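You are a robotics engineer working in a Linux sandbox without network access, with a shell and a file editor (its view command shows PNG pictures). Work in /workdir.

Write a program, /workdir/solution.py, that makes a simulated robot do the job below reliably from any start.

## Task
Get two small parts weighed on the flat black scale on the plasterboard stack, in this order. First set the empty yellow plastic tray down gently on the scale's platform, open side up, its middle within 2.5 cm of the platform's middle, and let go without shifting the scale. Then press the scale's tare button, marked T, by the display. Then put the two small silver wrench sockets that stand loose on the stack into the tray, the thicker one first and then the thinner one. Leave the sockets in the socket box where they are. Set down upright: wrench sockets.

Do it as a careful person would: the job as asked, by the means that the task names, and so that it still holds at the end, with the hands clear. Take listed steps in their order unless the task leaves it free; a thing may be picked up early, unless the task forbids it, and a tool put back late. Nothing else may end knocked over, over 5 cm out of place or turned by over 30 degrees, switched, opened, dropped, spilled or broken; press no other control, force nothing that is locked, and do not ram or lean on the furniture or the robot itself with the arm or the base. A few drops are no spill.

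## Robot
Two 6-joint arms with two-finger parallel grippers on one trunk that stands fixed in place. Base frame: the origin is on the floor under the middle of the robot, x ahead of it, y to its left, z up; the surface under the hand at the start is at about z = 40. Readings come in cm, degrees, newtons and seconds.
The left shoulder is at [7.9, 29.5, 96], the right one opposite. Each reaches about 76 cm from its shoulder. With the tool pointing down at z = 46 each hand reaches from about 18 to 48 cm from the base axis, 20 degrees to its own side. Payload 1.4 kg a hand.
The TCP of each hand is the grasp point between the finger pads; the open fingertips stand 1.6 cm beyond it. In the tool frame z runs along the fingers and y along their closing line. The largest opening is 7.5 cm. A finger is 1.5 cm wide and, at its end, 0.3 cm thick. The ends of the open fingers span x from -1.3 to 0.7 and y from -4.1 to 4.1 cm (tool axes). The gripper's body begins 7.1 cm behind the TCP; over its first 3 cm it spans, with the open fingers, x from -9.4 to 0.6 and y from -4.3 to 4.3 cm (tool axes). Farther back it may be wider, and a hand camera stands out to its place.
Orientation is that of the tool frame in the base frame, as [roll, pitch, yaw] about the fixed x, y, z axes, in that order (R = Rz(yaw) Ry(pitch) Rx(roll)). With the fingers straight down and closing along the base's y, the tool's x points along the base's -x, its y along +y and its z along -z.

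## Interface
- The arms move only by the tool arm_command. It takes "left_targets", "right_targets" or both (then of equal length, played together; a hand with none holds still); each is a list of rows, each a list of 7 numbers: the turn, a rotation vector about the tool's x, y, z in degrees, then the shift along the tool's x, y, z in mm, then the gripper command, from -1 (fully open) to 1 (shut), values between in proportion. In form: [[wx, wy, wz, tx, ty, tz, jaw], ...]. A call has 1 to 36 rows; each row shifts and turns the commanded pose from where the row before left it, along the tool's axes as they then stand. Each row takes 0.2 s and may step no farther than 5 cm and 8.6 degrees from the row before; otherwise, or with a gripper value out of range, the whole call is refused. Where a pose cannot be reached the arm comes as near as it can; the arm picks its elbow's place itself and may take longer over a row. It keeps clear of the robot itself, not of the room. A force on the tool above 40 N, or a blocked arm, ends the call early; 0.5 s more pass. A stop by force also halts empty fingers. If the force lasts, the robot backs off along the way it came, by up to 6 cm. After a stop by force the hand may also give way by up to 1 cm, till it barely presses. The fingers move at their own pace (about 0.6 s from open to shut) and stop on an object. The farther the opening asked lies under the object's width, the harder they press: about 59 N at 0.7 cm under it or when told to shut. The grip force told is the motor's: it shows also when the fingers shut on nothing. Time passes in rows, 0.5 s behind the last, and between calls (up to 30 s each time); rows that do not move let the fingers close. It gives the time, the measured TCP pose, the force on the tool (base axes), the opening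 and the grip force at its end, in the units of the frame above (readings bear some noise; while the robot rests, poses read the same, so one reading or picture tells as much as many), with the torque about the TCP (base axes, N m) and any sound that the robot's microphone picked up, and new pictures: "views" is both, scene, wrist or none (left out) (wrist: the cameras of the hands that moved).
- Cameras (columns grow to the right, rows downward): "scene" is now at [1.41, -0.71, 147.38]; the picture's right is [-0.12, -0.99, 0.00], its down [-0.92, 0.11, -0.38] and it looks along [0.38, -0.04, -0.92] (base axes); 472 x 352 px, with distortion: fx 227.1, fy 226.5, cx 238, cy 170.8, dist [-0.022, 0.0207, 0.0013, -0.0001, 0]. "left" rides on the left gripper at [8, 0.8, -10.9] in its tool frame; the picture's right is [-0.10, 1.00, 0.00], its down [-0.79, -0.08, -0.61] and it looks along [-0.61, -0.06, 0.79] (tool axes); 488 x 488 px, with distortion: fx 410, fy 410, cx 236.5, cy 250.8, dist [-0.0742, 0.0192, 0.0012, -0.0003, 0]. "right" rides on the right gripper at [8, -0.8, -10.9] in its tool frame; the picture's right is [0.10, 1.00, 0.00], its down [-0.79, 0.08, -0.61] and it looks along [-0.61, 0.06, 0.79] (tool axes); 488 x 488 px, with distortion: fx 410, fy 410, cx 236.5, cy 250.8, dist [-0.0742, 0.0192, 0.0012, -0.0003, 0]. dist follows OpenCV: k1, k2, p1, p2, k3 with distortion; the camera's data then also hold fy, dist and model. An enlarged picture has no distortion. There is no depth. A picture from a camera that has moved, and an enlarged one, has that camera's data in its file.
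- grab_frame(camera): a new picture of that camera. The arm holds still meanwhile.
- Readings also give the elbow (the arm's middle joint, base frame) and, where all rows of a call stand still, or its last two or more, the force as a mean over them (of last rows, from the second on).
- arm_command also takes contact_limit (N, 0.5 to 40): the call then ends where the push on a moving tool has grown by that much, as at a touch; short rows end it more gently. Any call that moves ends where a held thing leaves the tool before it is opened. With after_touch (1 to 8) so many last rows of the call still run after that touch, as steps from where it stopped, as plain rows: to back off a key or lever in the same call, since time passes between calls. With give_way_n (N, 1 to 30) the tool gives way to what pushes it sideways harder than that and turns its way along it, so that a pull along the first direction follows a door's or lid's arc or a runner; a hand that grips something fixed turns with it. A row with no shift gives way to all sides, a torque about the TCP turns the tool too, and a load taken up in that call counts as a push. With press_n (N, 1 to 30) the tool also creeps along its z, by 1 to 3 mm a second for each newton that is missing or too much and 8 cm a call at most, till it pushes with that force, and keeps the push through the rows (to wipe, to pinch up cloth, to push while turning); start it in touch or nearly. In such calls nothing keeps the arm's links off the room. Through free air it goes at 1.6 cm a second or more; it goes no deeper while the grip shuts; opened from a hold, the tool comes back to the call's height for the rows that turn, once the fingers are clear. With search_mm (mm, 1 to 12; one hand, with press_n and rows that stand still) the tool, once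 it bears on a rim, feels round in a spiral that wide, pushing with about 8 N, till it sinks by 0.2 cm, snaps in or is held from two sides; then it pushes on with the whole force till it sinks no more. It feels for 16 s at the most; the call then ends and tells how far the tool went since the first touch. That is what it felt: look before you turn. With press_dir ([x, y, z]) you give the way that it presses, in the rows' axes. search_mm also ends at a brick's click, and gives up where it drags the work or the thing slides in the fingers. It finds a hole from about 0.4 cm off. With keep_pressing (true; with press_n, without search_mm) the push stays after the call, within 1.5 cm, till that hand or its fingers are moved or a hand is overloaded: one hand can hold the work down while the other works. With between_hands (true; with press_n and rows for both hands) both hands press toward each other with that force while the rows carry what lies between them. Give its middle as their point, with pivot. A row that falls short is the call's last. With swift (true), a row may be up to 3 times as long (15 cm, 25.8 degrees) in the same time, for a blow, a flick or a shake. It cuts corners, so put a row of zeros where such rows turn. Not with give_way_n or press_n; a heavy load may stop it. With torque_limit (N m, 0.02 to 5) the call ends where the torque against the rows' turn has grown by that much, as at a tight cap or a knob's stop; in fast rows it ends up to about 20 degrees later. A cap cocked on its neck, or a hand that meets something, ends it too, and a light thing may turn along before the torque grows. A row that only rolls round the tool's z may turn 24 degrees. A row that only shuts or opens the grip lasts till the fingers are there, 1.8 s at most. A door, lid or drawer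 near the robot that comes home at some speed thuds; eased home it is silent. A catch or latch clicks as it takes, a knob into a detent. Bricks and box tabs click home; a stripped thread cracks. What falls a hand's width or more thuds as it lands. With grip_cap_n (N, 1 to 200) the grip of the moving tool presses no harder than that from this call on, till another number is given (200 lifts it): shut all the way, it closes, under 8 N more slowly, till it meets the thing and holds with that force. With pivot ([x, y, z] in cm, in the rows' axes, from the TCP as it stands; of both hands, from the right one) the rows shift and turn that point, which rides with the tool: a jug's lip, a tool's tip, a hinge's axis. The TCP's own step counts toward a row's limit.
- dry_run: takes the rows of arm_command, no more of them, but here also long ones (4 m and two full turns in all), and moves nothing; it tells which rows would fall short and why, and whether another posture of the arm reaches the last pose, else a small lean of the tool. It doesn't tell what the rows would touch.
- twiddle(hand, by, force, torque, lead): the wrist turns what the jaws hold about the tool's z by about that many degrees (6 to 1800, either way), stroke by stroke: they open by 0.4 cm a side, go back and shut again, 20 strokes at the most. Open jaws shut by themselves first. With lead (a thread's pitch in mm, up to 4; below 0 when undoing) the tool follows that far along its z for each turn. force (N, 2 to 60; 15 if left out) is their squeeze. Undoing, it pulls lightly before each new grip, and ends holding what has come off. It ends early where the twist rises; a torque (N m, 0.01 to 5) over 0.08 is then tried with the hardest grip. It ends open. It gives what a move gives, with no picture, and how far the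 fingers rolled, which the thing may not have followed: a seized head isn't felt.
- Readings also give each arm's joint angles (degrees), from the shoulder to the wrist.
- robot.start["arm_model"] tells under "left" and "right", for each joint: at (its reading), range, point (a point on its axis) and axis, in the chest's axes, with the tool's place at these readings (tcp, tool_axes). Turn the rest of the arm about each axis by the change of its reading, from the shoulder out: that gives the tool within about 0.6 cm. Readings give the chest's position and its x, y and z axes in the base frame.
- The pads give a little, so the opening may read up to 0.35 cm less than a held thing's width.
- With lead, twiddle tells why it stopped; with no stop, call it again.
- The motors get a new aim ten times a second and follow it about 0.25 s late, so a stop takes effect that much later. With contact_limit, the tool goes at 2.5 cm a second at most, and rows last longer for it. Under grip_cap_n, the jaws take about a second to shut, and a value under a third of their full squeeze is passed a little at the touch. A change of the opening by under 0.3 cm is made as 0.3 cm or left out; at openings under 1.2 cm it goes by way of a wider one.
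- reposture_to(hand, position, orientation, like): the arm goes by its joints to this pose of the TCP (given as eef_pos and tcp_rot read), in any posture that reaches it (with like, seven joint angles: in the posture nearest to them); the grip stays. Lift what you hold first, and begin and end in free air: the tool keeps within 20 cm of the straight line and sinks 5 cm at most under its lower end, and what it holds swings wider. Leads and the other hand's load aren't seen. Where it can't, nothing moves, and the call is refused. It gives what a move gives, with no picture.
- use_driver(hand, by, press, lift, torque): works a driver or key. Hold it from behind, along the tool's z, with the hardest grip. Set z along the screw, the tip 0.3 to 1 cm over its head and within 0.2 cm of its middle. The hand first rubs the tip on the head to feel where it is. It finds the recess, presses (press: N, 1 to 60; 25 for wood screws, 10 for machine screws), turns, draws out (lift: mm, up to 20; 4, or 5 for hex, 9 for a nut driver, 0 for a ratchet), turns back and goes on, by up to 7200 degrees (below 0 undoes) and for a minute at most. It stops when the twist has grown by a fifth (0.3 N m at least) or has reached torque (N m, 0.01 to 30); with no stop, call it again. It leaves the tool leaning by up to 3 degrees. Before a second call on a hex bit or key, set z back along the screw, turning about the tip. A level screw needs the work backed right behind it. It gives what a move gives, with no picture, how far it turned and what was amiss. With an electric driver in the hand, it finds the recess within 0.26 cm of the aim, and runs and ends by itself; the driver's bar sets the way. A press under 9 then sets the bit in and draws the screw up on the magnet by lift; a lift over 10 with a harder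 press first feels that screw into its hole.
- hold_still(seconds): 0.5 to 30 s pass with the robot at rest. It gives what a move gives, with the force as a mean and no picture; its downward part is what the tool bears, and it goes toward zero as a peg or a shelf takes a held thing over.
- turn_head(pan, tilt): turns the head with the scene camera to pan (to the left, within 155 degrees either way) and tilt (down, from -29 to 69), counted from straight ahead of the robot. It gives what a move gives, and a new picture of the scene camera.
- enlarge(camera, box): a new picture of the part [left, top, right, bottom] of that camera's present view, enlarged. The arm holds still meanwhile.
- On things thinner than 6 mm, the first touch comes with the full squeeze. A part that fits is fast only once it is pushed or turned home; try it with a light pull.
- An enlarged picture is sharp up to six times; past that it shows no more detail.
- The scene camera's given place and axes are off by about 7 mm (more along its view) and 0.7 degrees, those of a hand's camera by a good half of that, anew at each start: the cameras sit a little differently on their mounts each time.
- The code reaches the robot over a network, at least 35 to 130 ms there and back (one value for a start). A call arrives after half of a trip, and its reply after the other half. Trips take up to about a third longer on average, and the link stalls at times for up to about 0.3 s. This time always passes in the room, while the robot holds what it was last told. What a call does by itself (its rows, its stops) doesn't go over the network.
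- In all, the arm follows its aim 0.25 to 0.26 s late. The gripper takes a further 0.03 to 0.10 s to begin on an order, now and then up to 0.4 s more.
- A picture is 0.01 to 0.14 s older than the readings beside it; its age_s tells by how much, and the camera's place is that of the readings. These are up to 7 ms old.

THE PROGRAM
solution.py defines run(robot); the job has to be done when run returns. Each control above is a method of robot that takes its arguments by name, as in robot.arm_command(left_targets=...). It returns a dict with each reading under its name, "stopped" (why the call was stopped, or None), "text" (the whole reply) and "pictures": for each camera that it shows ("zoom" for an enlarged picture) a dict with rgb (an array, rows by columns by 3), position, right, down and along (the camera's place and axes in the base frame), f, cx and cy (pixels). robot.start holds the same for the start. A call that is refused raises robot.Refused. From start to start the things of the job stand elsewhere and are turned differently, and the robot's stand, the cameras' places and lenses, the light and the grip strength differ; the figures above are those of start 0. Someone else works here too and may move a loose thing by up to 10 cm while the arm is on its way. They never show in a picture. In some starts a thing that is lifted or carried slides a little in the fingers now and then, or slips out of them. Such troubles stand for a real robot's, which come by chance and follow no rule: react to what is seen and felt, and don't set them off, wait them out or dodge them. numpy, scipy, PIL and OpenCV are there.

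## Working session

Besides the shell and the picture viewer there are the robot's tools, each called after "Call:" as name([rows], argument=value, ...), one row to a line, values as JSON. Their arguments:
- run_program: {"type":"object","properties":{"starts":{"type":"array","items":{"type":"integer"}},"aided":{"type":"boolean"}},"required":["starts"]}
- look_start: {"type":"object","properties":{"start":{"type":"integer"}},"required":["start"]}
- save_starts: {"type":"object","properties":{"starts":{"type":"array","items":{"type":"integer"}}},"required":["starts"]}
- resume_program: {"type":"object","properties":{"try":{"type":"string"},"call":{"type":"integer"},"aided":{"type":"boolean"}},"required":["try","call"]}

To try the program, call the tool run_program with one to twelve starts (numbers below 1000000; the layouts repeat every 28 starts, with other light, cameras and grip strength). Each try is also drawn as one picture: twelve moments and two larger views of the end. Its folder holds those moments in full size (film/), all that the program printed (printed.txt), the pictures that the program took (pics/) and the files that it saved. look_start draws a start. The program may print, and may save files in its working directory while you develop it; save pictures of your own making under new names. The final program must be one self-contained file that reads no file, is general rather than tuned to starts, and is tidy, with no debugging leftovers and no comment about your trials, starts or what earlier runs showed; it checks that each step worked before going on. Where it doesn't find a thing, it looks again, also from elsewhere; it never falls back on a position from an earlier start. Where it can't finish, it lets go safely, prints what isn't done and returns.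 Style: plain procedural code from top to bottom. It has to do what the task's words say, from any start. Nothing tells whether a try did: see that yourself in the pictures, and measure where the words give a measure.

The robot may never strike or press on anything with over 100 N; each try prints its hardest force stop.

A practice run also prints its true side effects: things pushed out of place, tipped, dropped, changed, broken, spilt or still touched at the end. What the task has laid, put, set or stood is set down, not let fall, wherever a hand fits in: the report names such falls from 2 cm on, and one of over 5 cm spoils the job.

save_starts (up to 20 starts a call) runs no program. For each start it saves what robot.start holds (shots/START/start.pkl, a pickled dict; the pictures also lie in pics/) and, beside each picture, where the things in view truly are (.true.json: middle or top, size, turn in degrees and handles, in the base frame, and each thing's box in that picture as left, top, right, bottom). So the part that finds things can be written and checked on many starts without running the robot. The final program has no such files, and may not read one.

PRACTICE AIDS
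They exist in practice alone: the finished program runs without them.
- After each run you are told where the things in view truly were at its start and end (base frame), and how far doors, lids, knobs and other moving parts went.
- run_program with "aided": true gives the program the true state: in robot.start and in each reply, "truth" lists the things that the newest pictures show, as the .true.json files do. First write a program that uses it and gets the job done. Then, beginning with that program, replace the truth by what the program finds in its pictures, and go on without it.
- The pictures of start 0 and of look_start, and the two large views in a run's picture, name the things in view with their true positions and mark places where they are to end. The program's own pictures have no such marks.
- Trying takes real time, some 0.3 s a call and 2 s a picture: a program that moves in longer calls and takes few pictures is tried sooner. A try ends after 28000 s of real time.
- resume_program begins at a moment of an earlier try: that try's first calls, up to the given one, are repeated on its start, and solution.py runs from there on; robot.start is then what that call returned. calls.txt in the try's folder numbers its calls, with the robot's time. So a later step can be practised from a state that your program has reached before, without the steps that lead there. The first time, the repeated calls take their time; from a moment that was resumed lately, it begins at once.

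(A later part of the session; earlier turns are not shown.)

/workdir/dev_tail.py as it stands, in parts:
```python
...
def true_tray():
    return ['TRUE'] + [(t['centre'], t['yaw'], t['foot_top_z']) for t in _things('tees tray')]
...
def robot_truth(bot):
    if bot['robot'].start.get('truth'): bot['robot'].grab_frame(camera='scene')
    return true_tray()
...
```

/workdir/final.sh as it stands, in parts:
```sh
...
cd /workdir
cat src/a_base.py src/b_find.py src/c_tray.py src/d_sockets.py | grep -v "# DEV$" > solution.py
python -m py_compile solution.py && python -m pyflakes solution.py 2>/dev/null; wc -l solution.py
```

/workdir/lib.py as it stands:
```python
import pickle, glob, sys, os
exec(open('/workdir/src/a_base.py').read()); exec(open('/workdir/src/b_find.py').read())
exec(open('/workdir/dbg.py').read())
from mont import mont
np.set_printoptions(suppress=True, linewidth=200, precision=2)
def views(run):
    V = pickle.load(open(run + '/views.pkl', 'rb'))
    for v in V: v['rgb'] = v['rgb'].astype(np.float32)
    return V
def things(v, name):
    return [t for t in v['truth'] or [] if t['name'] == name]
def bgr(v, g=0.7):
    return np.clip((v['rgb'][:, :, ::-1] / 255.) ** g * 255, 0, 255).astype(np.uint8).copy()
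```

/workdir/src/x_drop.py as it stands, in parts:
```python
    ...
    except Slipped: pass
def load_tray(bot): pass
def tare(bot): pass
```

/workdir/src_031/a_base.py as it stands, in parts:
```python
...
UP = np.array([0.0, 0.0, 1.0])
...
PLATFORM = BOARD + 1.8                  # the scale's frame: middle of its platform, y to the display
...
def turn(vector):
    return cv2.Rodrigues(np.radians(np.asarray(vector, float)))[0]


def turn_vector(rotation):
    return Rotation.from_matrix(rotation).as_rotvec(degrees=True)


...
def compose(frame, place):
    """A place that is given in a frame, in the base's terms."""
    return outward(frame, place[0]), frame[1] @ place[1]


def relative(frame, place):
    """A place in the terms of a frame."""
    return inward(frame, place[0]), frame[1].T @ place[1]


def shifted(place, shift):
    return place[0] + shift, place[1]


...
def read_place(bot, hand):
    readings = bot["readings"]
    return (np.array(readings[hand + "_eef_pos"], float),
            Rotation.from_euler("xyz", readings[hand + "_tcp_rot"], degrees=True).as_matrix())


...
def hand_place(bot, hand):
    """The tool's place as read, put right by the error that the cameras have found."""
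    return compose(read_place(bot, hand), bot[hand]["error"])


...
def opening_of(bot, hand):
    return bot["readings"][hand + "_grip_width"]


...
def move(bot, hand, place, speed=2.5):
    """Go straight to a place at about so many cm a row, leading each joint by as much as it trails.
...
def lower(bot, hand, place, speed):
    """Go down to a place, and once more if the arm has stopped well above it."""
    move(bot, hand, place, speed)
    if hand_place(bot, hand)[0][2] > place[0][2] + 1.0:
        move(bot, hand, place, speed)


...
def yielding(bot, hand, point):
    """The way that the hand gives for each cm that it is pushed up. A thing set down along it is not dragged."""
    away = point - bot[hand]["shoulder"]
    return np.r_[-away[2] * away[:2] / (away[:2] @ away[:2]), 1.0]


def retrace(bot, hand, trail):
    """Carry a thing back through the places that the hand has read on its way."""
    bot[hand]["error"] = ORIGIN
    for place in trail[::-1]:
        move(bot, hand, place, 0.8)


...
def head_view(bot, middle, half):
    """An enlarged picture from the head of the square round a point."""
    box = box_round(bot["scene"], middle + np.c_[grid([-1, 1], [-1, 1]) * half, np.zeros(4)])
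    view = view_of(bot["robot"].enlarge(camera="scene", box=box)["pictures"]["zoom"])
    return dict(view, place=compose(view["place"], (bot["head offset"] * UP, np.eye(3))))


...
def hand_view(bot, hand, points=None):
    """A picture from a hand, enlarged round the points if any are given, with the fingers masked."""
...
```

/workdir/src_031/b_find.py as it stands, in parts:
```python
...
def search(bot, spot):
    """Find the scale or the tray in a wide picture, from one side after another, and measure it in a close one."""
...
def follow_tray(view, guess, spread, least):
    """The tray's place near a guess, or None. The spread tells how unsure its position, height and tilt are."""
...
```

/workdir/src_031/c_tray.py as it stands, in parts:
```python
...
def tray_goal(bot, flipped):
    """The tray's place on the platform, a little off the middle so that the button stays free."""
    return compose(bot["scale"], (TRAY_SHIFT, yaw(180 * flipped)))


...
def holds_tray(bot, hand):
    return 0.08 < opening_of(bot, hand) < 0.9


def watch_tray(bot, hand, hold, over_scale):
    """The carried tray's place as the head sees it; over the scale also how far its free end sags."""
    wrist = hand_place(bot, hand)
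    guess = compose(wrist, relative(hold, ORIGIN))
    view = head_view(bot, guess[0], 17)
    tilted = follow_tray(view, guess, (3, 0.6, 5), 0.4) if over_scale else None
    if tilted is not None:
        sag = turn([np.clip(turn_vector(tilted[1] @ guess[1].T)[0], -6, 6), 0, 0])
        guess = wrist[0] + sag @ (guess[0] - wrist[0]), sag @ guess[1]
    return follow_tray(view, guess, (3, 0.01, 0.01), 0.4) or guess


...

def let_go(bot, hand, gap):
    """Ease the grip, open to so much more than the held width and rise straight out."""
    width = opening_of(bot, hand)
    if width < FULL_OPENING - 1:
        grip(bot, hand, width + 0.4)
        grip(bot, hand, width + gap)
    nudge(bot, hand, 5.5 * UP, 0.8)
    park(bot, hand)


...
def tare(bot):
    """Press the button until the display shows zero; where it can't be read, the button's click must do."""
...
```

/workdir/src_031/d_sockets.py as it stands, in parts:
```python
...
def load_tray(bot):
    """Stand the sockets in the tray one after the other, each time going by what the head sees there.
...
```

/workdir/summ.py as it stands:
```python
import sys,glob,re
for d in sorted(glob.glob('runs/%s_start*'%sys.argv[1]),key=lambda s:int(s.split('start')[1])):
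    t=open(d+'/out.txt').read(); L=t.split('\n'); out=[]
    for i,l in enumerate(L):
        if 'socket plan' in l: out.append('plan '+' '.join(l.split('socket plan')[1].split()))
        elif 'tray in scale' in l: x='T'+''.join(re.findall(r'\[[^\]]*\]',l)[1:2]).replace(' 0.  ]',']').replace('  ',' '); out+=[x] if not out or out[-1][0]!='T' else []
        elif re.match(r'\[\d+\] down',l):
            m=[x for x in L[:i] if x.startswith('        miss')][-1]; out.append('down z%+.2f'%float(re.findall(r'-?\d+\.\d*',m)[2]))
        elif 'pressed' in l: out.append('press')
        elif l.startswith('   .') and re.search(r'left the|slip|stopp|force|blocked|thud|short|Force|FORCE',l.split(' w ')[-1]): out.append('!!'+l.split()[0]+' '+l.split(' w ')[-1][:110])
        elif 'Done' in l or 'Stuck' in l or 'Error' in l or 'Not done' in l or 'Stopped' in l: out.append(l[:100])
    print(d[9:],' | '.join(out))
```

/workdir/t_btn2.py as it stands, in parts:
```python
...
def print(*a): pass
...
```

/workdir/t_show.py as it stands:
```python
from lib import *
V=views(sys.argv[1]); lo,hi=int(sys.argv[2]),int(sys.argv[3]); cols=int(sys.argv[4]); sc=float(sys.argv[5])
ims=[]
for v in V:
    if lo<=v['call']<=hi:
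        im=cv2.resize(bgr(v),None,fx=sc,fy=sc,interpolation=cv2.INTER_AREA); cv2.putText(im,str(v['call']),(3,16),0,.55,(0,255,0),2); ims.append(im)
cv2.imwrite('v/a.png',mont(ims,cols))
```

Call:
run_program(starts=[0,1,2,10,12,24], aided=true)

```text
start 0: the program ran to its end; ended at 103 s after 77 calls; force stops 0; side effects: none; picture: runs/032_start0/film.png
truly, at the start (base frame, cm): tees tray middle [51.5, -28.3, 42.2], turned -178.0 degrees; mixing scale pan top [49.0, 3.2, 41.8], turned -178.0 degrees; mixing scale tare button middle [43.3, 13.4, 41.9], slid to -0.0 (shut 0.0, open 0.2); wrench socket middle [44.6, 21.2, 41.3], turned -104.0 degrees; tees tray top [51.5, -28.3, 40.3], turned -178.0 degrees; wrench socket middle [33.1, 24.5, 41.3], turned 109.0 degrees; mixing scale middle [49.0, 5.0, 40.9], turned -178.0 degrees; grey wire offcut middle [52.9, 37.7, 40.7]; twin and earth drum middle [44.2, 49.0, 45.5], turned -150.0 degrees
truly, at the end (base frame, cm): tees tray middle [48.7, 1.9, 44.0], turned -179.0 degrees; mixing scale pan top [49.0, 3.2, 41.8], turned -178.0 degrees; mixing scale tare button middle [43.3, 13.4, 41.9], slid to -0.0 (shut 0.0, open 0.2); wrench socket middle [44.6, 21.2, 41.3], turned -104.0 degrees; tees tray top [48.7, 1.9, 42.1], turned -179.0 degrees; wrench socket middle [33.1, 24.5, 41.3], turned 109.0 degrees; twin and earth drum middle [44.2, 49.0, 45.5], turned -150.0 degrees; battery pack middle [53.4, -57.9, 43.8], turned -176.0 degrees; grey wire offcut middle [52.9, 37.7, 40.7]
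truly, parts that move: mixing scale tare button slides from 0 (shut) to 2 (open) mm: -0 at the start, -0 to -0 on the way, -0 at the end; bare grinder spindle turns from 0 (shut) to 360 (open) degrees: -0 at the start, -0 to -0 on the way, -0 at the end; black tool case lid turns from 0 (shut) to 105 (open) degrees: -0 at the start, -0 to -0 on the way, -0 at the end; black tool case handle turns from 0 (shut) to 90 (open) degrees: -0 at the start, -0 to -0 on the way, -0 at the end

start 1: the program ran to its end; ended at 98 s after 72 calls; force stops 0; side effects: none; picture: runs/032_start1/film.png
truly, at the start (base frame, cm): tees tray middle [51.7, -17.8, 42.2], turned -178.0 degrees; mixing scale pan top [49.0, 8.2, 41.8], turned -178.0 degrees; mixing scale tare button middle [43.3, 18.4, 41.9], slid to -0.0 (shut 0.0, open 0.2); wrench socket middle [43.8, 24.4, 41.3], turned 157.0 degrees; tees tray top [51.7, -17.8, 40.3], turned -178.0 degrees; wrench socket middle [34.3, 23.5, 41.3], turned -162.0 degrees; mixing scale middle [49.0, 10.0, 40.9], turned -178.0 degrees; grey wire offcut middle [52.9, 42.7, 40.7]; twin and earth drum middle [44.2, 54.0, 45.5], turned -150.0 degrees
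truly, at the end (base frame, cm): tees tray middle [49.3, 7.2, 44.0], turned -178.0 degrees; mixing scale pan top [49.0, 8.2, 41.8], turned -178.0 degrees; mixing scale tare button middle [43.3, 18.4, 41.9], slid to -0.0 (shut 0.0, open 0.2); wrench socket middle [43.8, 24.4, 41.3], turned 157.0 degrees; tees tray top [49.3, 7.2, 42.1], turned -178.0 degrees; wrench socket middle [34.3, 23.5, 41.3], turned -162.0 degrees; twin and earth drum middle [44.2, 54.0, 45.5], turned -150.0 degrees; grey wire offcut middle [52.9, 42.7, 40.7]; battery pack middle [53.4, -52.9, 43.8], turned -176.0 degrees
truly, parts that move: mixing scale tare button slides from 0 (shut) to 2 (open) mm: -0 at the start, -0 to -0 on the way, -0 at the end; bare grinder spindle turns from 0 (shut) to 360 (open) degrees: -0 at the start, -0 to -0 on the way, -0 at the end; black tool case lid turns from 0 (shut) to 105 (open) degrees: -0 at the start, -0 to -0 on the way, -0 at the end

start 2: the program ran to its end; ended at 103 s after 84 calls; force stops 0; side effects: mix scale was pushed out of place; picture: runs/032_start2/film.png
truly, at the start (base frame, cm): tees tray middle [48.7, -23.5, 42.2], turned -178.0 degrees; mixing scale pan top [44.1, 3.2, 41.8], turned -178.0 degrees; mixing scale tare button middle [38.3, 13.4, 41.9], slid to -0.0 (shut 0.0, open 0.2); wrench socket middle [42.0, 19.0, 41.3], turned 180.0 degrees; tees tray top [48.7, -23.5, 40.3], turned -178.0 degrees; mixing scale middle [44.0, 5.0, 40.9], turned -178.0 degrees; grey wire offcut middle [47.9, 37.7, 40.7]; twin and earth drum middle [39.2, 49.0, 45.5], turned -150.0 degrees
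truly, at the end (base frame, cm): tees tray middle [44.5, 8.9, 44.0], turned -180.0 degrees; mixing scale pan top [44.4, 10.2, 41.8], turned -180.0 degrees; mixing scale tare button middle [38.9, 20.5, 41.9], slid to -0.0 (shut 0.0, open 0.2); wrench socket middle [42.1, 24.2, 41.3], turned -169.0 degrees; tees tray top [44.5, 8.9, 42.1], turned -180.0 degrees; wrench socket middle [28.8, 29.6, 41.3], turned 46.0 degrees; twin and earth drum middle [39.2, 49.0, 45.5], turned -150.0 degrees; battery pack middle [48.4, -57.9, 43.8], turned -176.0 degrees; grey wire offcut middle [47.8, 37.7, 40.7]
truly, parts that move: mixing scale tare button slides from 0 (shut) to 2 (open) mm: -0 at the start, -0 to -0 on the way, -0 at the end; bare grinder spindle turns from 0 (shut) to 360 (open) degrees: -0 at the start, -0 to -0 on the way, -0 at the end; black tool case lid turns from 0 (shut) to 105 (open) degrees: -0 at the start, -0 to -0 on the way, -0 at the end; black tool case handle turns from 0 (shut) to 90 (open) degrees: -0 at the start, -0 to -0 on the way, -0 at the end

start 10: the program ran to its end; ended at 96 s after 69 calls; force stops 0; side effects: none; picture: runs/032_start10/film.png
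truly, at the start (base frame, cm): tees tray middle [58.7, -26.8, 42.2], turned -178.0 degrees; mixing scale pan top [54.0, 3.2, 41.8], turned -178.0 degrees; mixing scale tare button middle [48.3, 13.4, 41.9], slid to -0.0 (shut 0.0, open 0.2); wrench socket middle [52.0, 19.0, 41.3], turned -180.0 degrees; tees tray top [58.7, -26.8, 40.3], turned -178.0 degrees; wrench socket middle [37.8, 20.0, 41.3], turned 58.0 degrees; mixing scale middle [54.0, 5.0, 40.9], turned -178.0 degrees; grey wire offcut middle [57.9, 37.7, 40.7]; twin and earth drum middle [49.2, 49.0, 45.5], turned -150.0 degrees
truly, at the end (base frame, cm): tees tray middle [53.8, 1.8, 44.0], turned -179.0 degrees; mixing scale pan top [54.0, 3.2, 41.8], turned -178.0 degrees; mixing scale tare button middle [48.3, 13.4, 41.9], slid to -0.0 (shut 0.0, open 0.2); wrench socket middle [52.0, 19.0, 41.3], turned -180.0 degrees; tees tray top [53.8, 1.8, 42.1], turned -179.0 degrees; wrench socket middle [37.8, 20.0, 41.3], turned 58.0 degrees; twin and earth drum middle [49.2, 49.0, 45.5], turned -150.0 degrees; battery pack middle [58.4, -57.9, 43.8], turned -176.0 degrees; grey wire offcut middle [57.9, 37.7, 40.7]
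truly, parts that move: mixing scale tare button slides from 0 (shut) to 2 (open) mm: -0 at the start, -0 to -0 on the way, -0 at the end; angle grinder switch slides from 0 (shut) to 12 (open) mm: 0 at the start, 0 to 0 on the way, 0 at the end; bare grinder spindle turns from 0 (shut) to 360 (open) degrees: -0 at the start, -0 to -0 on the way, -0 at the end

start 12: the program ran to its end; ended at 95 s after 75 calls; force stops 0; side effects: none; picture: runs/032_start12/film.png
truly, at the start (base frame, cm): tees tray middle [44.0, -18.8, 42.2], turned -178.0 degrees; mixing scale pan top [44.1, 3.2, 41.8], turned -178.0 degrees; mixing scale tare button middle [38.3, 13.4, 41.9], slid to -0.0 (shut 0.0, open 0.2); wrench socket middle [37.6, 19.9, 41.3], turned 57.0 degrees; tees tray top [44.0, -18.8, 40.3], turned -178.0 degrees; wrench socket middle [29.4, 26.2, 41.3], turned 83.0 degrees; mixing scale middle [44.0, 5.0, 40.9], turned -178.0 degrees; grey wire offcut middle [47.9, 37.7, 40.7]; twin and earth drum middle [39.2, 49.0, 45.5], turned -150.0 degrees
truly, at the end (base frame, cm): tees tray middle [43.7, 1.8, 44.0], turned -179.0 degrees; mixing scale pan top [44.1, 3.2, 41.8], turned -178.0 degrees; mixing scale tare button middle [38.3, 13.4, 41.9], slid to -0.0 (shut 0.0, open 0.2); wrench socket middle [37.6, 19.9, 41.3], turned 57.0 degrees; tees tray top [43.7, 1.8, 42.1], turned -179.0 degrees; wrench socket middle [29.4, 26.2, 41.3], turned 83.0 degrees; twin and earth drum middle [39.2, 49.0, 45.5], turned -150.0 degrees; battery pack middle [48.4, -57.9, 43.8], turned -176.0 degrees; grey wire offcut middle [47.9, 37.7, 40.7]
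truly, parts that move: mixing scale tare button slides from 0 (shut) to 2 (open) mm: -0 at the start, -0 to -0 on the way, -0 at the end; bare grinder spindle turns from 0 (shut) to 360 (open) degrees: -0 at the start, -0 to -0 on the way, -0 at the end; black tool case lid turns from 0 (shut) to 105 (open) degrees: -0 at the start, -0 to -0 on the way, -0 at the end

start 24: the program ran to its end; ended at 94 s after 71 calls; force stops 0; side effects: none; picture: runs/032_start24/film.png
truly, at the start (base frame, cm): tees tray middle [48.7, -23.6, 42.2], turned -178.0 degrees; mixing scale pan top [54.1, 3.2, 41.8], turned -178.0 degrees; mixing scale tare button middle [48.3, 13.4, 41.9], slid to -0.0 (shut 0.0, open 0.2); wrench socket middle [53.0, 21.5, 41.3], turned 99.0 degrees; tees tray top [48.7, -23.6, 40.3], turned -178.0 degrees; wrench socket middle [40.1, 28.7, 41.3], turned 47.0 degrees; mixing scale middle [54.0, 5.0, 40.9], turned -178.0 degrees; grey wire offcut middle [57.9, 37.7, 40.7]; twin and earth drum middle [49.2, 49.0, 45.5], turned -150.0 degrees
truly, at the end (base frame, cm): tees tray middle [54.0, 2.0, 44.0], turned -178.0 degrees; mixing scale pan top [54.1, 3.2, 41.8], turned -178.0 degrees; mixing scale tare button middle [48.3, 13.4, 41.9], slid to -0.0 (shut 0.0, open 0.2); wrench socket middle [53.0, 21.5, 41.3], turned 99.0 degrees; tees tray top [54.0, 2.0, 42.1], turned -178.0 degrees; wrench socket middle [40.1, 28.7, 41.3], turned 47.0 degrees; twin and earth drum middle [49.2, 49.0, 45.5], turned -150.0 degrees; battery pack middle [58.4, -57.9, 43.8], turned -176.0 degrees; grey wire offcut middle [57.9, 37.7, 40.7]
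truly, parts that move: mixing scale tare button slides from 0 (shut) to 2 (open) mm: -0 at the start, -0 to -0 on the way, -0 at the end; angle grinder switch slides from 0 (shut) to 12 (open) mm: 0 at the start, 0 to 0 on the way, 0 at the end; black tool case lid turns from 0 (shut) to 105 (open) degrees: -0 at the start, -0 to -0 on the way, -0 at the end
```

```bash
cd /workdir && python summ.py 032; grep -h DROPPED runs/032_start*/out.txt; grep -v "tray support" runs/032_start2/out.txt | sed -n '/DROPPED/,$p' | cut -c1-220 | head -70; python t_show.py runs/032_start2 30 75 6 0.55
```

```text
start0 T[ 1.57 -31.46 -1.8 ] | down z+0.12 | T[-0.45 -1.19 ] | [77] Done: the tray stands on the tared scale with both sockets in it.
start1 T[ 1.71 -26.06 -1.8 ] | down z+0.36 | T[ 0.03 -0.94 ] | [72] Done: the tray stands on the tared scale with both sockets in it.
start2 T[ 3.82 -26.83 -1.8 ] | down z+0.25 | T[-0.  -1.23 ] | [84] Done: the tray stands on the tared scale with both sockets in it.
start10 T[ 3.72 -30.07 -1.8 ] | down z+0.18 | T[-0.39 -1.32 ] | [69] Done: the tray stands on the tared scale with both sockets in it.
start12 T[ -0.68 -21.92 -1.8 ] | down z+0.09 | T[-0.49 -1.33 ] | [75] Done: the tray stands on the tared scale with both sockets in it.
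start24 T[ -6.17 -26.48 -1.8 ] | down z+0.31 | T[-0.22 -1.06 ] | [71] Done: the tray stands on the tared scale with both sockets in it.
[33] DROPPED 1 ['TRUE', ([49.6, -13.9, 43.3], -178.0, [40.0, 46.5])]
[35] DROPPED 0 ['TRUE', ([50.2, -7.9, 43.3], -177.0, [40.0, 46.6])]
[33] DROPPED 3 ['TRUE', ([56.1, -10.5, 43.5], -177.0, [40.0, 47.0])]
[37] DROPPED 1 ['TRUE', ([43.4, -9.5, 43.6], -179.0, [40.0, 47.2])]
[45] DROPPED 2 ['TRUE', ([41.5, -9.2, 42.2], -180.0, [40.0, 44.5])]
[33] DROPPED 0 ['TRUE', ([50.3, -12.4, 43.4], -177.0, [40.0, 46.7])]
[45] DROPPED 2 ['TRUE', ([41.5, -9.2, 42.2], -180.0, [40.0, 44.5])]
   .46 52.9 r 2  [42.57, -16.56, 49.94] F [1.8, 0.0, -2.7] w 0.38 0.1  
   .47 54.1 r 2  [42.57, -16.56, 49.94] F [2.0, -0.3, -2.6] w 1.99 0.0  
   .48 56.6 r 10  [42.49, -16.45, 55.49] F [2.2, 1.1, -3.9] w 1.99 0.0  
        miss [-0.08  0.11  0.04] [-0.3  0.2  0. ]
   .49 57.6 r 2  [40.82, -16.37, 56.57] F [2.8, 0.2, -4.4] w 1.99 0.0  
        miss [-0.07  0.11  0.06] [-0.4 -0.2  0.1]
   .50 60.6 r 12  [29.2, -44.05, 71.75] F [3.2, 0.3, -3.2] w 1.99 0.0  
        miss [-0.06  0.25  0.02] [-0.3 -0.3  0.1]
[56] tray in scale [ -3.07 -19.23  -1.8 ] -0.1 ['TRUE', ([41.5, -9.2, 42.2], -180.0, [40.0, 44.5])]
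[56] spare 4.0 right 0 0.0 31
   .57 65.0 r 17  [34.21, -10.26, 57.2] F [-1.7, -1.9, 0.1] w 7.49 0.0  
        miss [ 0.21 -0.21  0.2 ] [ 0.1  0.1 -0.1]
[58] on tray ('err', [-0.1, -0.65, -0.35], [-0.6, -2.4, -2.0])
   .59 70.1 r 22  [34.63, -19.23, 50.12] F [0.2, 0.9, 2.8] w 7.49 0.0  
        miss [-0.15 -0.02 -0.03] [0.3 0.4 0.2]
[60] on tray ('err', [-0.54, -0.44, -0.37], [-0.7, -2.6, -1.9])
   .61 72.4 r 8  [38.34, -19.39, 46.82] F [-0.2, 1.1, 3.1] w 7.49 0.0  
        miss [-0.06 -0.01 -0.1 ] [-0.2 -0.1 -0.2]
[62] on tray ('err', [-0.53, -0.47, -0.42], [-0.6, -2.6, -2.0])
   .63 75.1 r 10  [41.48, -19.3, 42.72] F [-0.5, 1.1, -0.2] w 7.49 0.1  
        miss [ 0.05  0.01 -0.16] [-0.1 -0.3  0.1]
[64] on tray ('err', [-0.62, -0.53, -0.36], [-0.9, -2.6, -1.8])
   .65 76.7 r 2  [41.34, -19.39, 42.68] F [-0.2, -0.2, 2.1] w 1.99 0.0  
   .66 77.8 r 2 {'grip_cap_n': 200} [41.34, -19.36, 42.68] F [-0.3, 0.3, 1.8] w 0.24 58.1  
   .67 79.8 r 7  [40.43, -19.77, 46.79] F [-0.4, 1.0, -5.5] w 0.24 57.9  
        miss [-0.9  -0.4  -0.49] [ 0.6  1.2 -0.4]
[68] tray [ -3.08 -18.54   2.19] [-0.7  1.2  0.4] 0.24 ['TRUE', ([40.4, -9.9, 46.2], -179.0, [43.6, 48.8])]
   .69 82.3 r 9  [42.36, -10.55, 47.06] F [-0.1, -2.5, -0.7] w 0.24 58.1  
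        miss [-0.05 -0.37 -0.12] [ 0.7  0.4 -1.1]
[70] tray [-1.19 -9.35  2.58] [-0.   0.4  0.1] 0.24 ['TRUE', ([42.4, -0.8, 46.3], -179.0, [43.8, 48.9])]
   .71 85.8 r 14  [43.39, -1.47, 47.02] F [-2.0, -3.6, 3.2] w 0.24 57.3  
        miss [-0.13 -0.27  0.15] [ 0.8  0.2 -0. ]
[72] tray [-0.35 -0.5   2.18] [-2.3  0.2 -0.2] 0.24 ['TRUE', ([43.5, 8.2, 46.0], -180.0, [43.4, 48.7])]
   .73 88.0 r 7  [44.21, -0.91, 45.89] F [-3.7, -2.8, 3.1] w 0.24 58.3  
        miss [-0.12 -0.24 -0.1 ] [ 1.   0.2 -0.3]
[74] tray [0.24 0.35 1.34] [-0.4  0.2  0.1] 0.24 ['TRUE', ([44.1, 9.0, 45.1], -180.0, [42.7, 47.5])]
   .75 89.5 r 4  [44.48, -1.0, 45.07] F [-3.9, -2.5, 5.0] w 0.24 57.3  
        miss [-0.03 -0.14 -0.12] [-0.1  0.6  0.1]
[76] tray [0.53 0.26 0.59] [ 0.   0.6 -0. ] 0.24 ['TRUE', ([44.4, 8.9, 44.4], -180.0, [42.0, 46.7])]
   .77 91.3 r 5  [44.37, -0.91, 44.74] F [0.7, 0.0, 2.4] w 0.24 58.3  
        miss [0.44 0.35 0.25] [-0.2 -0.2  0.3]
[78] down ['TRUE', ([44.5, 8.9, 44.1], -180.0, [41.8, 46.4])]
   .79 92.4 r 2  [44.38, -0.88, 44.69] F [1.1, 0.7, 0.5] w 0.7 0.0  
   .80 93.5 r 2  [44.37, -0.85, 44.65] F [0.7, 0.1, 0.9] w 2.2 0.1  
   .81 97.0 r 14  [44.1, -1.11, 49.91] F [3.0, 2.0, -3.2] w 2.2 0.1  
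        miss [-0.27 -0.26 -0.24] [-0.4 -0.1  0.2]
   .82 98.9 r 7  [41.73, -1.25, 56.31] F [3.4, 1.4, -4.3] w 2.2 0.1  
        miss [ 0.25 -0.01 -0.09] [-0.2 -0.1  0.2]
   .83 102.7 r 16  [29.5, -44.34, 71.56] F [-0.4, 1.4, -1.4] w 2.2 0.0  
        miss [ 0.11  0.11 -0.1 ] [-0.4 -0.2  0.3]
[84] tray in scale [-0.   -1.23  0.  ] 0.2 ['TRUE', ([44.5, 8.9, 44.0], -180.0, [41.8, 46.3])]
[84] Done: the tray stands on the tared scale with both sockets in it.
```

View /workdir/v/a.png

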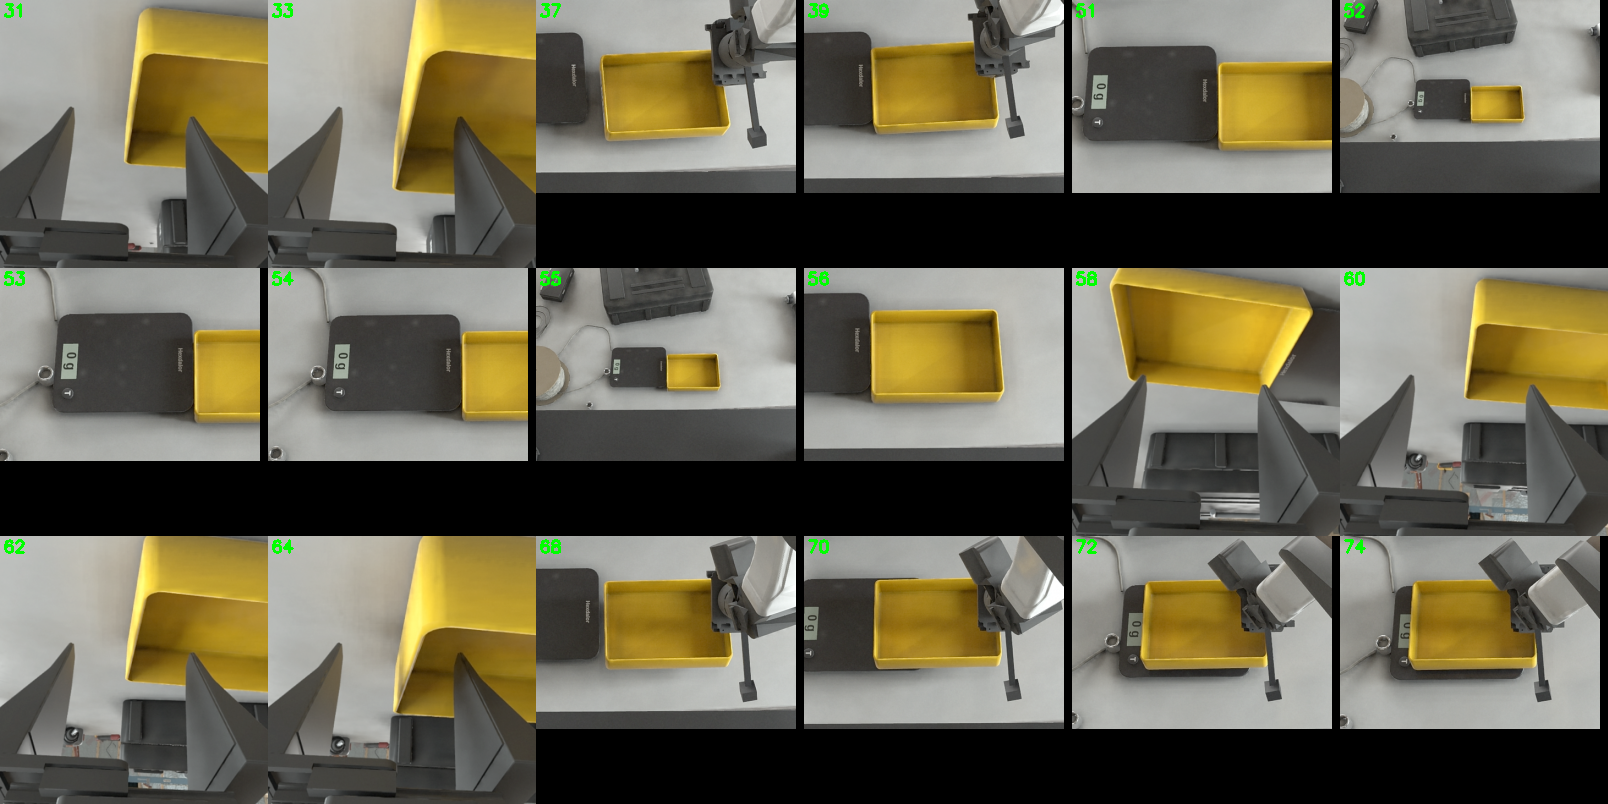

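```bash
cd /workdir && sed -n '1,/DROPPED/p' runs/032_start2/out.txt | sed -n '/tray in scale/,$p' | cut -c1-200; python t_show.py runs/032_start2 13 39 5 0.6
```

```text
[15] tray in scale [  3.82 -26.83  -1.8 ] -0.1 ['TRUE', ([48.7, -23.5, 42.2], -178.0, [40.0, 44.5])]
[15] spare 4.0 right 0 0.0 26
   .16 17.2 r 11  [39.21, -24.91, 57.02] F [0.3, -1.0, 3.3] w 7.49 0.1  
        miss [ 0.66 -0.24  0.02] [-0.1 -0.5 -0.2]
[17] tray support [1. 1. 1. 1.]
[17] on tray ('err', [-0.39, -0.81, -0.55], [0.2, -2.3, -1.8])
   .18 20.0 r 10  [42.39, -33.32, 50.13] F [1.2, 1.3, 0.2] w 7.49 0.1  
        miss [0.36 0.26 0.28] [-0.2 -0.5  0.3]
[19] tray support [0.01 0.01 0.   0.3 ]
   .20 22.7 r 10  [41.98, -33.26, 55.24] F [1.1, -1.3, -3.7] w 7.49 0.0  
        miss [-0.41  0.06 -0.39] [-0.1  0.3  0.1]
   .21 23.9 r 3  [39.69, -33.27, 56.51] F [1.9, 0.4, -6.5] w 7.49 0.0  
        miss [-0.09  0.09  0.16] [ 0.1 -0.   0.2]
   .22 27.1 r 13  [29.62, -44.31, 71.68] F [-0.2, 0.1, -2.2] w 7.49 0.0  
        miss [ 0.01 -0.14  0.21] [-0.2  0.1 -0. ]
[25] tray in scale [ -3.85 -21.28  -1.8 ] -0.1 ['TRUE', ([40.8, -18.2, 42.2], -178.0, [40.0, 44.5])]
[25] spare 4.0 right 0 0.0 20
   .26 30.5 r 13  [33.93, -19.54, 57.16] F [-0.1, -1.1, 3.6] w 7.49 0.0  
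        miss [-0.07 -0.16  0.16] [ 0.  -0.1 -0.4]
[27] tray support [1. 1. 1. 1.]
[27] on tray ('err', [-0.33, -0.93, -0.44], [-0.5, -2.6, -2.0])
   .28 33.2 r 10  [34.22, -28.19, 49.92] F [0.0, 0.4, 3.3] w 7.49 0.0  
        miss [ 0.1  -0.01 -0.07] [-0.1 -0.2  0.1]
[29] tray support [1. 1. 1. 1.]
[29] on tray ('err', [-0.58, -0.7, -0.41], [-0.2, -2.6, -2.2])
   .30 35.5 r 8  [37.86, -28.26, 46.84] F [-0.2, 1.6, 2.0] w 7.49 0.1  
        miss [-0.01  0.02 -0.1 ] [0.  0.  0.4]
[31] tray support [0.99 0.99 0.99 0.99]
[31] on tray ('err', [-0.55, -0.66, -0.48], [-0.1, -2.5, -2.2])
   .32 38.2 r 10  [41.0, -28.23, 42.9] F [-1.8, 1.7, 3.2] w 7.49 0.1  
        miss [ 0.09 -0.    0.02] [ 0.2 -0.1  0. ]
[33] tray support [1. 1. 1. 1.]
[33] on tray ('err', [-0.76, -0.68, -0.29], [-0.4, -2.4, -2.0])
   .34 39.7 r 2  [40.98, -28.27, 42.88] F [-0.3, 1.6, 1.5] w 1.99 0.1  
   .35 40.9 r 2 {'grip_cap_n': 200} [40.98, -28.25, 42.87] F [-0.2, 0.1, 1.4] w 0.24 58.0  
   .36 42.6 r 6  [40.46, -28.37, 47.36] F [0.6, 0.1, -4.5] w 0.24 58.1  
        miss [-0.51 -0.11 -0.11] [ 0.2  0.8 -0.5]
[37] tray support [0.5 0.5 0.5 0.5]
[37] tray [ -4.28 -20.25   2.63] [-0.4  0.8  0.9] 0.24 ['TRUE', ([39.4, -18.6, 44.6], -178.0, [42.1, 47.1])]
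   .38 45.1 r 9  [42.57, -20.13, 46.95] F [-2.1, -4.2, 4.0] w 0.24 57.8  
        miss [-0.84 -1.97 -0.4 ] [ 4.1  1.5 -1.6]
[39] tray support [0.81 0.81 0.81 0.81]
[39] tray support [0.52 0.52 0.52 0.52]
   .40 46.3 r 2  [42.11, -18.28, 46.8] F [-0.3, -3.0, 0.5] w 0.24 57.9  
        miss [-0.46 -0.16 -0.16] [-0.1  0.5  0.7]
   .41 47.4 r 2  [42.0, -17.18, 46.81] F [-1.0, -0.6, 2.3] w 3.04 0.0  
   .43 50.5 r 5  [42.58, -16.57, 49.94] F [2.5, 0.4, -3.5] w 3.04 0.1  
        miss [0.57 0.6  0.13] [-0.9 -1.   0.3]
   .44 51.7 r 2  [42.57, -16.57, 49.93] F [1.2, 0.0, -3.0] w 0.0 41.0  
[45] DROPPED 2 ['TRUE', ([41.5, -9.2, 42.2], -180.0, [40.0, 44.5])]
```

View /workdir/v/a.png

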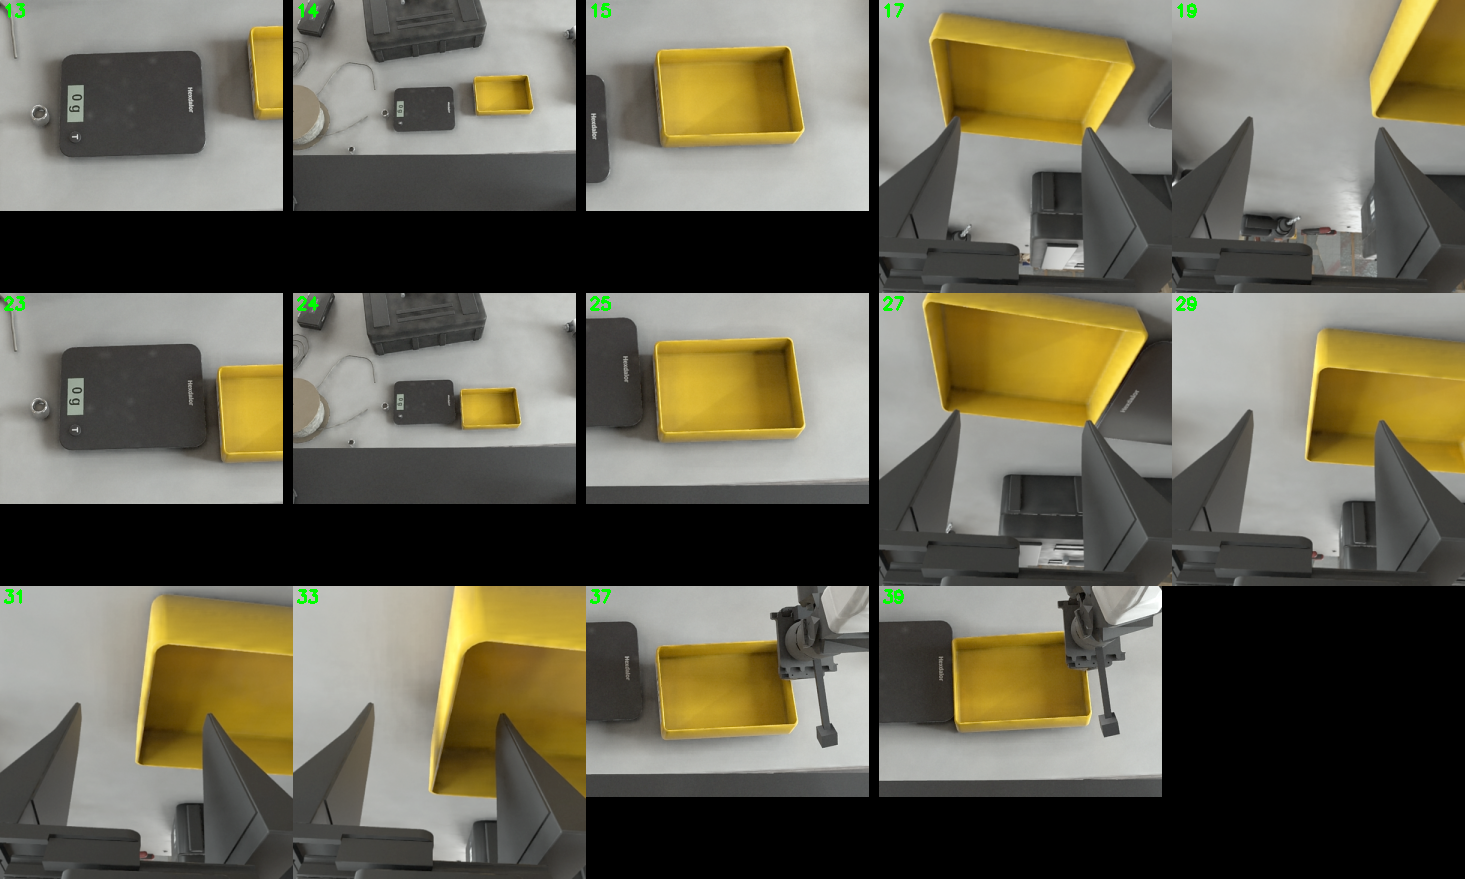

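```bash
cd /workdir && cat > t_slide2.py <<'EOF'
import glob,re,numpy as np
np.set_printoptions(suppress=True,precision=1,linewidth=200)
for d in sorted(glob.glob('runs/*_start*')):
    try: L=open(d+'/out.txt').read().split('\n')
    except: continue
    hand=None; ref=None; out=[]; t0=None
    for l in L:
        m=re.match(r'   \.(\d+) \S+ [lr] \d+ (\{.*?\} )? ?\[([^\]]*)\] F',l)
        if m: hand=np.array(eval(m[3]))
        if m and 'grip_cap' in l and t0 is not None and ref is None and ' w 0.2' in l: ref=t0-hand; z0=hand[2]
        m=re.search(r"\['TRUE', \((\[[^\]]*\]), (\S+), (\[[^\]]*\])\)",l)
        if m and 'tray in scale' in l:
            t0=np.array(eval(m[1])); 
            if ref is not None and out: break
        elif m and re.match(r'\[\d+\] tray \[',l) and ref is not None:
            e=eval(m[3]); out.append(np.r_[np.array(eval(m[1]))-hand-ref,e[1]-e[0]-4.5,e[0]-41.8])
    if out:
        o=np.array(out); print(d[5:],'dz',o[:,2],'ext',o[:,3],'clear',o[:3,4],'dx',o[:,0])
EOF
python t_slide2.py | tail -75
```

```text
012_start1 dz [-0.1 -0.8 -0.8 -0.6] ext [0.6 1.2 1.2 0.9] clear [1.2 0.7 0. ] dx [-0.1  0.6  1.2  1.2]
012_start6 dz [0.1 0.2 0.1 0.4] ext [0.8 0.3 0.3 0.8] clear [1.3 2.1 1.1] dx [-0.7  0.1 -0.   0. ]
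013_start1 dz [-0.1 -0.1 -0.1  0.2] ext [0.3 0.2 0.2 0.3] clear [1.9 2.5 1.8] dx [-0.1  0.  -0.2 -0.1]
014_start0 dz [-0.2 -0.4 -0.  -0.1] ext [0.7 0.7 0.3 0.2] clear [2.7 2.6 1.5] dx [-0.1 -0.1  0.1  0. ]
014_start13 dz [-0.1 -0.8 -0.2 -0.1] ext [0.4 1.6 0.5 0.9] clear [2.6 1.7 1.5] dx [-0.1  0.1  0.1  0.1]
015_start7 dz [-0.   0.1  0.1  0.1] ext [0.7 0.2 0.2 0.1] clear [2.3 3.1 1.6] dx [-0.1 -0.2  0.1  0. ]
016_start19 dz [-0.1 -0.1  0.   0.1  0.1] ext [0.3 0.5 0.2 0.2 0.4] clear [2.2 2.2 2.4] dx [-0.1  0.3  0.4  0.6  0.5]
016_start20 dz [ 0.  -0.1 -0.2 -0.2 -0.2] ext [0.4 0.1 0.3 0.3 0.3] clear [2.  2.5 2. ] dx [-0.1 -0.2 -0.2 -0.1 -0.2]
018_start25 dz [-0.1  0.1  0.1  0.   0. ] ext [0.3 0.1 0.5 0.3 0.3] clear [2.2 2.7 2.1] dx [-0.1  0.  -0.1  0.1  0.1]
018_start41 dz [-0.1 -0.5 -0.6 -0.2  0. ] ext [0.2 1.  1.3 0.5 1. ] clear [2.2 1.6 1.2] dx [-0.  -0.3 -0.  -0.1 -0.3]
018_start45 dz [ 0.   0.   0.  -0.2 -0. ] ext [0.3 0.4 0.3 0.4 0.2] clear [2.3 2.2 2. ] dx [-0.1  0.   0.1  0.1  0.1]
019_start46 dz [-0.1 -0.   0.1  0.2  0.1] ext [0.4 0.2 0.3 0.3 0.2] clear [1.9 2.5 2.4] dx [-0.4 -0.2 -0.1  0.1  0. ]
019_start48 dz [-0.7 -0.8 -0.5 -0.7 -0.7] ext [0.7 0.3 0.7 0.6 0.3] clear [0.9 1.8 1.9] dx [-0.  -0.1  0.   0.   0.1]
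019_start49 dz [-0.1 -0.3 -0.3 -0.1 -0.1] ext [0.5 0.6 0.2 0.2 0.5] clear [1.8 2.2 1.7] dx [0.  0.2 0.2 0.2 0.1]
019_start50 dz [-0.1 -0.4 -0.6 -0.4 -0.3] ext [0.4 1.1 0.5 0.2 0.4] clear [2.2 1.8 1.4] dx [0.  0.1 0.4 0.4 0.4]
019_start51 dz [ 0.  -0.8 -0.6 -0.6 -0.5] ext [0.1 0.7 0.6 0.6 0.7] clear [2.3 1.4 1.5] dx [-0.1 -0.   0.1  0.2  0.2]
019_start52 dz [-0.1 -0.  -0.7 -0.6 -0.5] ext [0.5 0.5 1.3 1.2 1.1] clear [1.9 2.1 1. ] dx [-0.2 -0.2 -0.6 -0.8 -0.7]
019_start53 dz [ 0.1  0.1  0.1 -0.  -0.3] ext [0.6 0.4 0.5 0.2 0.3] clear [2.  2.5 2.4] dx [-0.1 -0.1  0.1  0.1  0.2]
019_start66 dz [-0.1  0.   0.2  0.1  0.1] ext [0.9 0.1 0.3 0.4 0.3] clear [1.2 2.6 2.6] dx [-0.2 -0.2  0.   0.   0.1]
020_start46 dz [-0.2 -0.2  0.1  0.1  0.2] ext [0.4 0.6 0.2 0.1 0.1] clear [1.9 2.1 2.3] dx [-0.2 -0.1  0.   0.   0. ]
020_start47 dz [ 0.1  0.  -0.1 -0.   0.2] ext [0.4 0.2 0.4 0.3 0.5] clear [2.2 2.3 2.2] dx [-0.2 -0.1  0.2  0.3  0.1]
020_start52 dz [-0.2 -0.6 -1.   0.4 -1.6] ext [0.4 0.9 1.4 1.6 1.1] clear [2.  1.5 1.2] dx [-0.1 -0.2 -0.3  1.6 -2.9]
020_start54 dz [-0.1 -0.3 -0.2  0.   0. ] ext [0.2 0.8 0.3 0.3 0.2] clear [2.1 1.9 2.2] dx [-0.1 -0.1  0.1  0.1  0.1]
020_start55 dz [ 0.  -0.1 -0.2  0.  -0.1] ext [0.6 0.4 0.4 0.  0.1] clear [2.  2.  2.1] dx [-0.1 -0.3  0.2  0.4  0.3]
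020_start66 dz [ 0.  -0.3 -0.3 -0.2 -0.2] ext [0.7 1.2 1.  1.  1. ] clear [1.7 1.6 1.7] dx [-0.2 -0.1  0.1 -0.   0.1]
020_start74 dz [-0.1 -0.2 -0.3 -0.2 -0.3] ext [0.4 0.5 0.5 0.3 0.3] clear [1.8 2.1 1.6] dx [-0.  -0.1  0.1  0.2  0.1]
023_start15 dz [ 0.  -0.1 -0.3 -0.5 -0.4] ext [0.3 0.5 0.3 0.6 0.5] clear [2.  2.3 1.9] dx [-0.   0.  -0.   0.2  0. ]
023_start20 dz [-0.1 -0.1 -0.2 -0.2 -0.1] ext [0.4 0.3 0.2 0.3 0.3] clear [1.8 2.5 2.1] dx [-0.1  0.1  0.   0.  -0. ]
023_start46 dz [-0.1 -0.1 -0.1  0.1  0.1] ext [0.5 0.4 0.5 0.2 0.2] clear [2.  2.4 1.9] dx [-0.3 -0.2  0.  -0.1  0.2]
023_start53 dz [ 0.   0.2  0.3  0.  -0. ] ext [0.7 0.  0.7 0.2 0.1] clear [1.7 2.6 2.4] dx [-0.1 -0.1 -0.1  0.1  0.1]
023_start55 dz [ 0.1 -0.1 -0.1 -0.2 -0.2] ext [0.4 0.3 0.1 0.  0. ] clear [2.1 2.6 2.2] dx [-0.2 -0.   0.3  0.4  0.4]
023_start66 dz [0.  0.  0.2 0.1 0.1] ext [0.6 0.3 0.3 0.2 0.3] clear [1.8 2.5 2.4] dx [-0.1 -0.1 -0.1 -0.  -0. ]
026_start15 dz [-0.1 -0.1  0.1 -0.1 -0. ] ext [0.3 0.5 0.2 0.2 0.1] clear [2.  2.3 2.4] dx [-0.  -0.2 -0.2 -0.1  0. ]
026_start43 dz [ 0.1 -0.1  0.2  0.2  0.2] ext [0.5 0.4 0.6 0.6 0.4] clear [1.9 2.2 2.6] dx [-0.1 -0.1 -0.1  0.   0.1]
026_start66 dz [ 0.1  0.  -0.   0.1  0.2] ext [0.6 0.3 0.5 0.3 0.3] clear [2.  2.5 2.1] dx [-0.  -0.2 -0.1 -0.  -0.2]
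026_start80 dz [-0.2 -0.1 -0.3  1.9 -0.4] ext [0.5 0.4 0.7 0.6 0.3] clear [1.9 2.5 1.7] dx [-0.  -0.5 -0.9  1.  -1.2]
029_start130 dz [-0.1 -0.1  0.  -0.2  0. ] ext [0.3 0.5 0.5 0.9 0.6] clear [2.1 2.2 2.1] dx [-0.2 -0.1 -0.   0.  -0.1]
029_start15 dz [ 0.  -0.2 -0.3 -0.2 -0.1] ext [0.9 0.6 0.6 0.7 0.5] clear [1.5 2.1 2. ] dx [-0.  -0.2  0.   0.2  0.2]
029_start150 dz [-0.1 -0.1 -0.   0.1  0.1] ext [0.7 0.4 0.4 0.4 0.3] clear [1.2 2.2 2. ] dx [-0.2 -0.1  0.1  0.   0. ]
029_start155 dz [-0.  -0.2 -0.   0.1  0. ] ext [0.8 0.5 0.4 0.2 0.1] clear [1.2 2.2 2.3] dx [-0.1 -0.1  0.2  0.3  0.3]
029_start158 dz [-0.3 -0.1 -0.2  0.   0. ] ext [0.7 0.8 0.9 0.6 0.5] clear [1.5 2.2 1.8] dx [-0.2 -0.1  0.   0.1  0.1]
029_start164 dz [-0.2 -0.1 -0.5 -0.3 -0.3] ext [0.5 0.3 0.6 0.5 0.5] clear [1.9 2.5 1.7] dx [-0.1 -0.2 -0.5 -0.9 -0.8]
029_start166 dz [-0.1 -0.3 -0.7 -0.4 -0.3] ext [0.4 0.7 1.2 0.8 1.1] clear [1.9 2.  1. ] dx [-0.1 -0.1  0.1  0.1 -0.1]
030_start164 dz [-0.2 -0.2 -0.5 -0.3 -0.2] ext [0.6 0.2 0.4 0.4 0.5] clear [1.7 2.4 1.9] dx [-0.  -0.2 -0.6 -0.8 -0.9]
030_start80 dz [-0.3 -0.1 -0.5 -0.3 -0.4] ext [0.6 0.3 0.4 0.3 0.5] clear [1.5 2.4 2. ] dx [-0.1 -0.4 -0.4 -0.7 -0.5]
032_start0 dz [-0.] ext [0.4] clear [1.9] dx [-0.1]
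032_start1 dz [-0.2] ext [0.6] clear [1.6] dx [-0.]
032_start10 dz [-0.1] ext [0.7] clear [1.4] dx [-0.3]
032_start12 dz [-0.1] ext [0.4] clear [2.1] dx [-0.2]
032_start2 dz [-2.1] ext [0.5] clear [0.3] dx [-0.9]
032_start24 dz [-0.1] ext [0.5] clear [1.9] dx [-0.2]
```

```bash
cd /workdir && python - <<'EOF'
t=open('src/c_tray.py').read()
a=t.index('def watch_tray'); b=t.index('def let_go')
t=t[:a]+'''def watch_tray(bot, hand, pinched, over_scale):
    """The carried tray's place, given how it sat in the hand at the pinch.

    The hand's camera tells how far it has slid since; the head tells where it is and how far its free end sags.
    """
    wrist = hand_place(bot, hand)
    guess = compose(wrist, pinched)
    print('unslid', guess[0].round(2), turn_vector(guess[1]).round(1))  # DEV
    guess = follow_tray(hand_view(bot, hand), guess, (1, 1.5, 1), 0.6) or guess
    print('slid', guess[0].round(2), turn_vector(guess[1]).round(1))  # DEV
    view = head_view(bot, guess[0], 17)
    tilted = follow_tray(view, guess, (3, 0.6, 5), 0.4) if over_scale else None
    if tilted is not None:
        sag = turn([np.clip(turn_vector(tilted[1] @ guess[1].T)[0], -6, 6), 0, 0])
        guess = wrist[0] + sag @ (guess[0] - wrist[0]), sag @ guess[1]
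    return follow_tray(view, guess, (3, 0.01, 0.01), 0.4) or guess


def carry_tray(bot, hand, flipped):
    """Lift the pinched tray, bring it over the platform and lower it; the cameras check each stage."""
    pinched, hold = relative(hand_place(bot, hand), bot["tray"]), relative(bot["tray"], hand_place(bot, hand))
    goal = tray_goal(bot, flipped)
    way = yielding(bot, hand, compose(goal, hold)[0])
    lifted = np.r_[bot["tray"][0][:2], PLATFORM + 3.8], bot["tray"][1]
    stops = [lifted, lifted, ((lifted[0] + goal[0] + 3.4 * UP) / 2, goal[1]), shifted(goal, 2.8 * UP),
             shifted(goal, 0.7 * way + 0.8 * UP), shifted(goal, 0.7 * way)]
    trail = []
    for index, stop in enumerate(stops):
        trail.append(read_place(bot, hand))
        arrived = move(bot, hand, compose(stop, hold), 1.2 if index < 4 else 0.6)
        if not holds_tray(bot, hand):
            return
        if not arrived:
            retrace(bot, hand, trail)
            return
        tray = watch_tray(bot, hand, pinched, index > 1)
        print('tray', (tray[0] - goal[0]).round(2), turn_vector(tray[1] @ goal[1].T).round(1), opening_of(bot, hand), true_tray())  # DEV
        hold = relative(tray, hand_place(bot, hand))
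    lower(bot, hand, compose(goal, hold), 0.2)
    print('down', robot_truth(bot))  # DEV


'''+t[b:]
open('src/c_tray.py','w').write(t)
open('src/x_only.py','w').write('\ndef load_tray(bot): pass\ndef tare(bot): pass\n')
EOF
./build.sh src/a_base.py src/b_find.py src/c_tray.py src/d_sockets.py src/x_only.py
```

```text
(no output)
```

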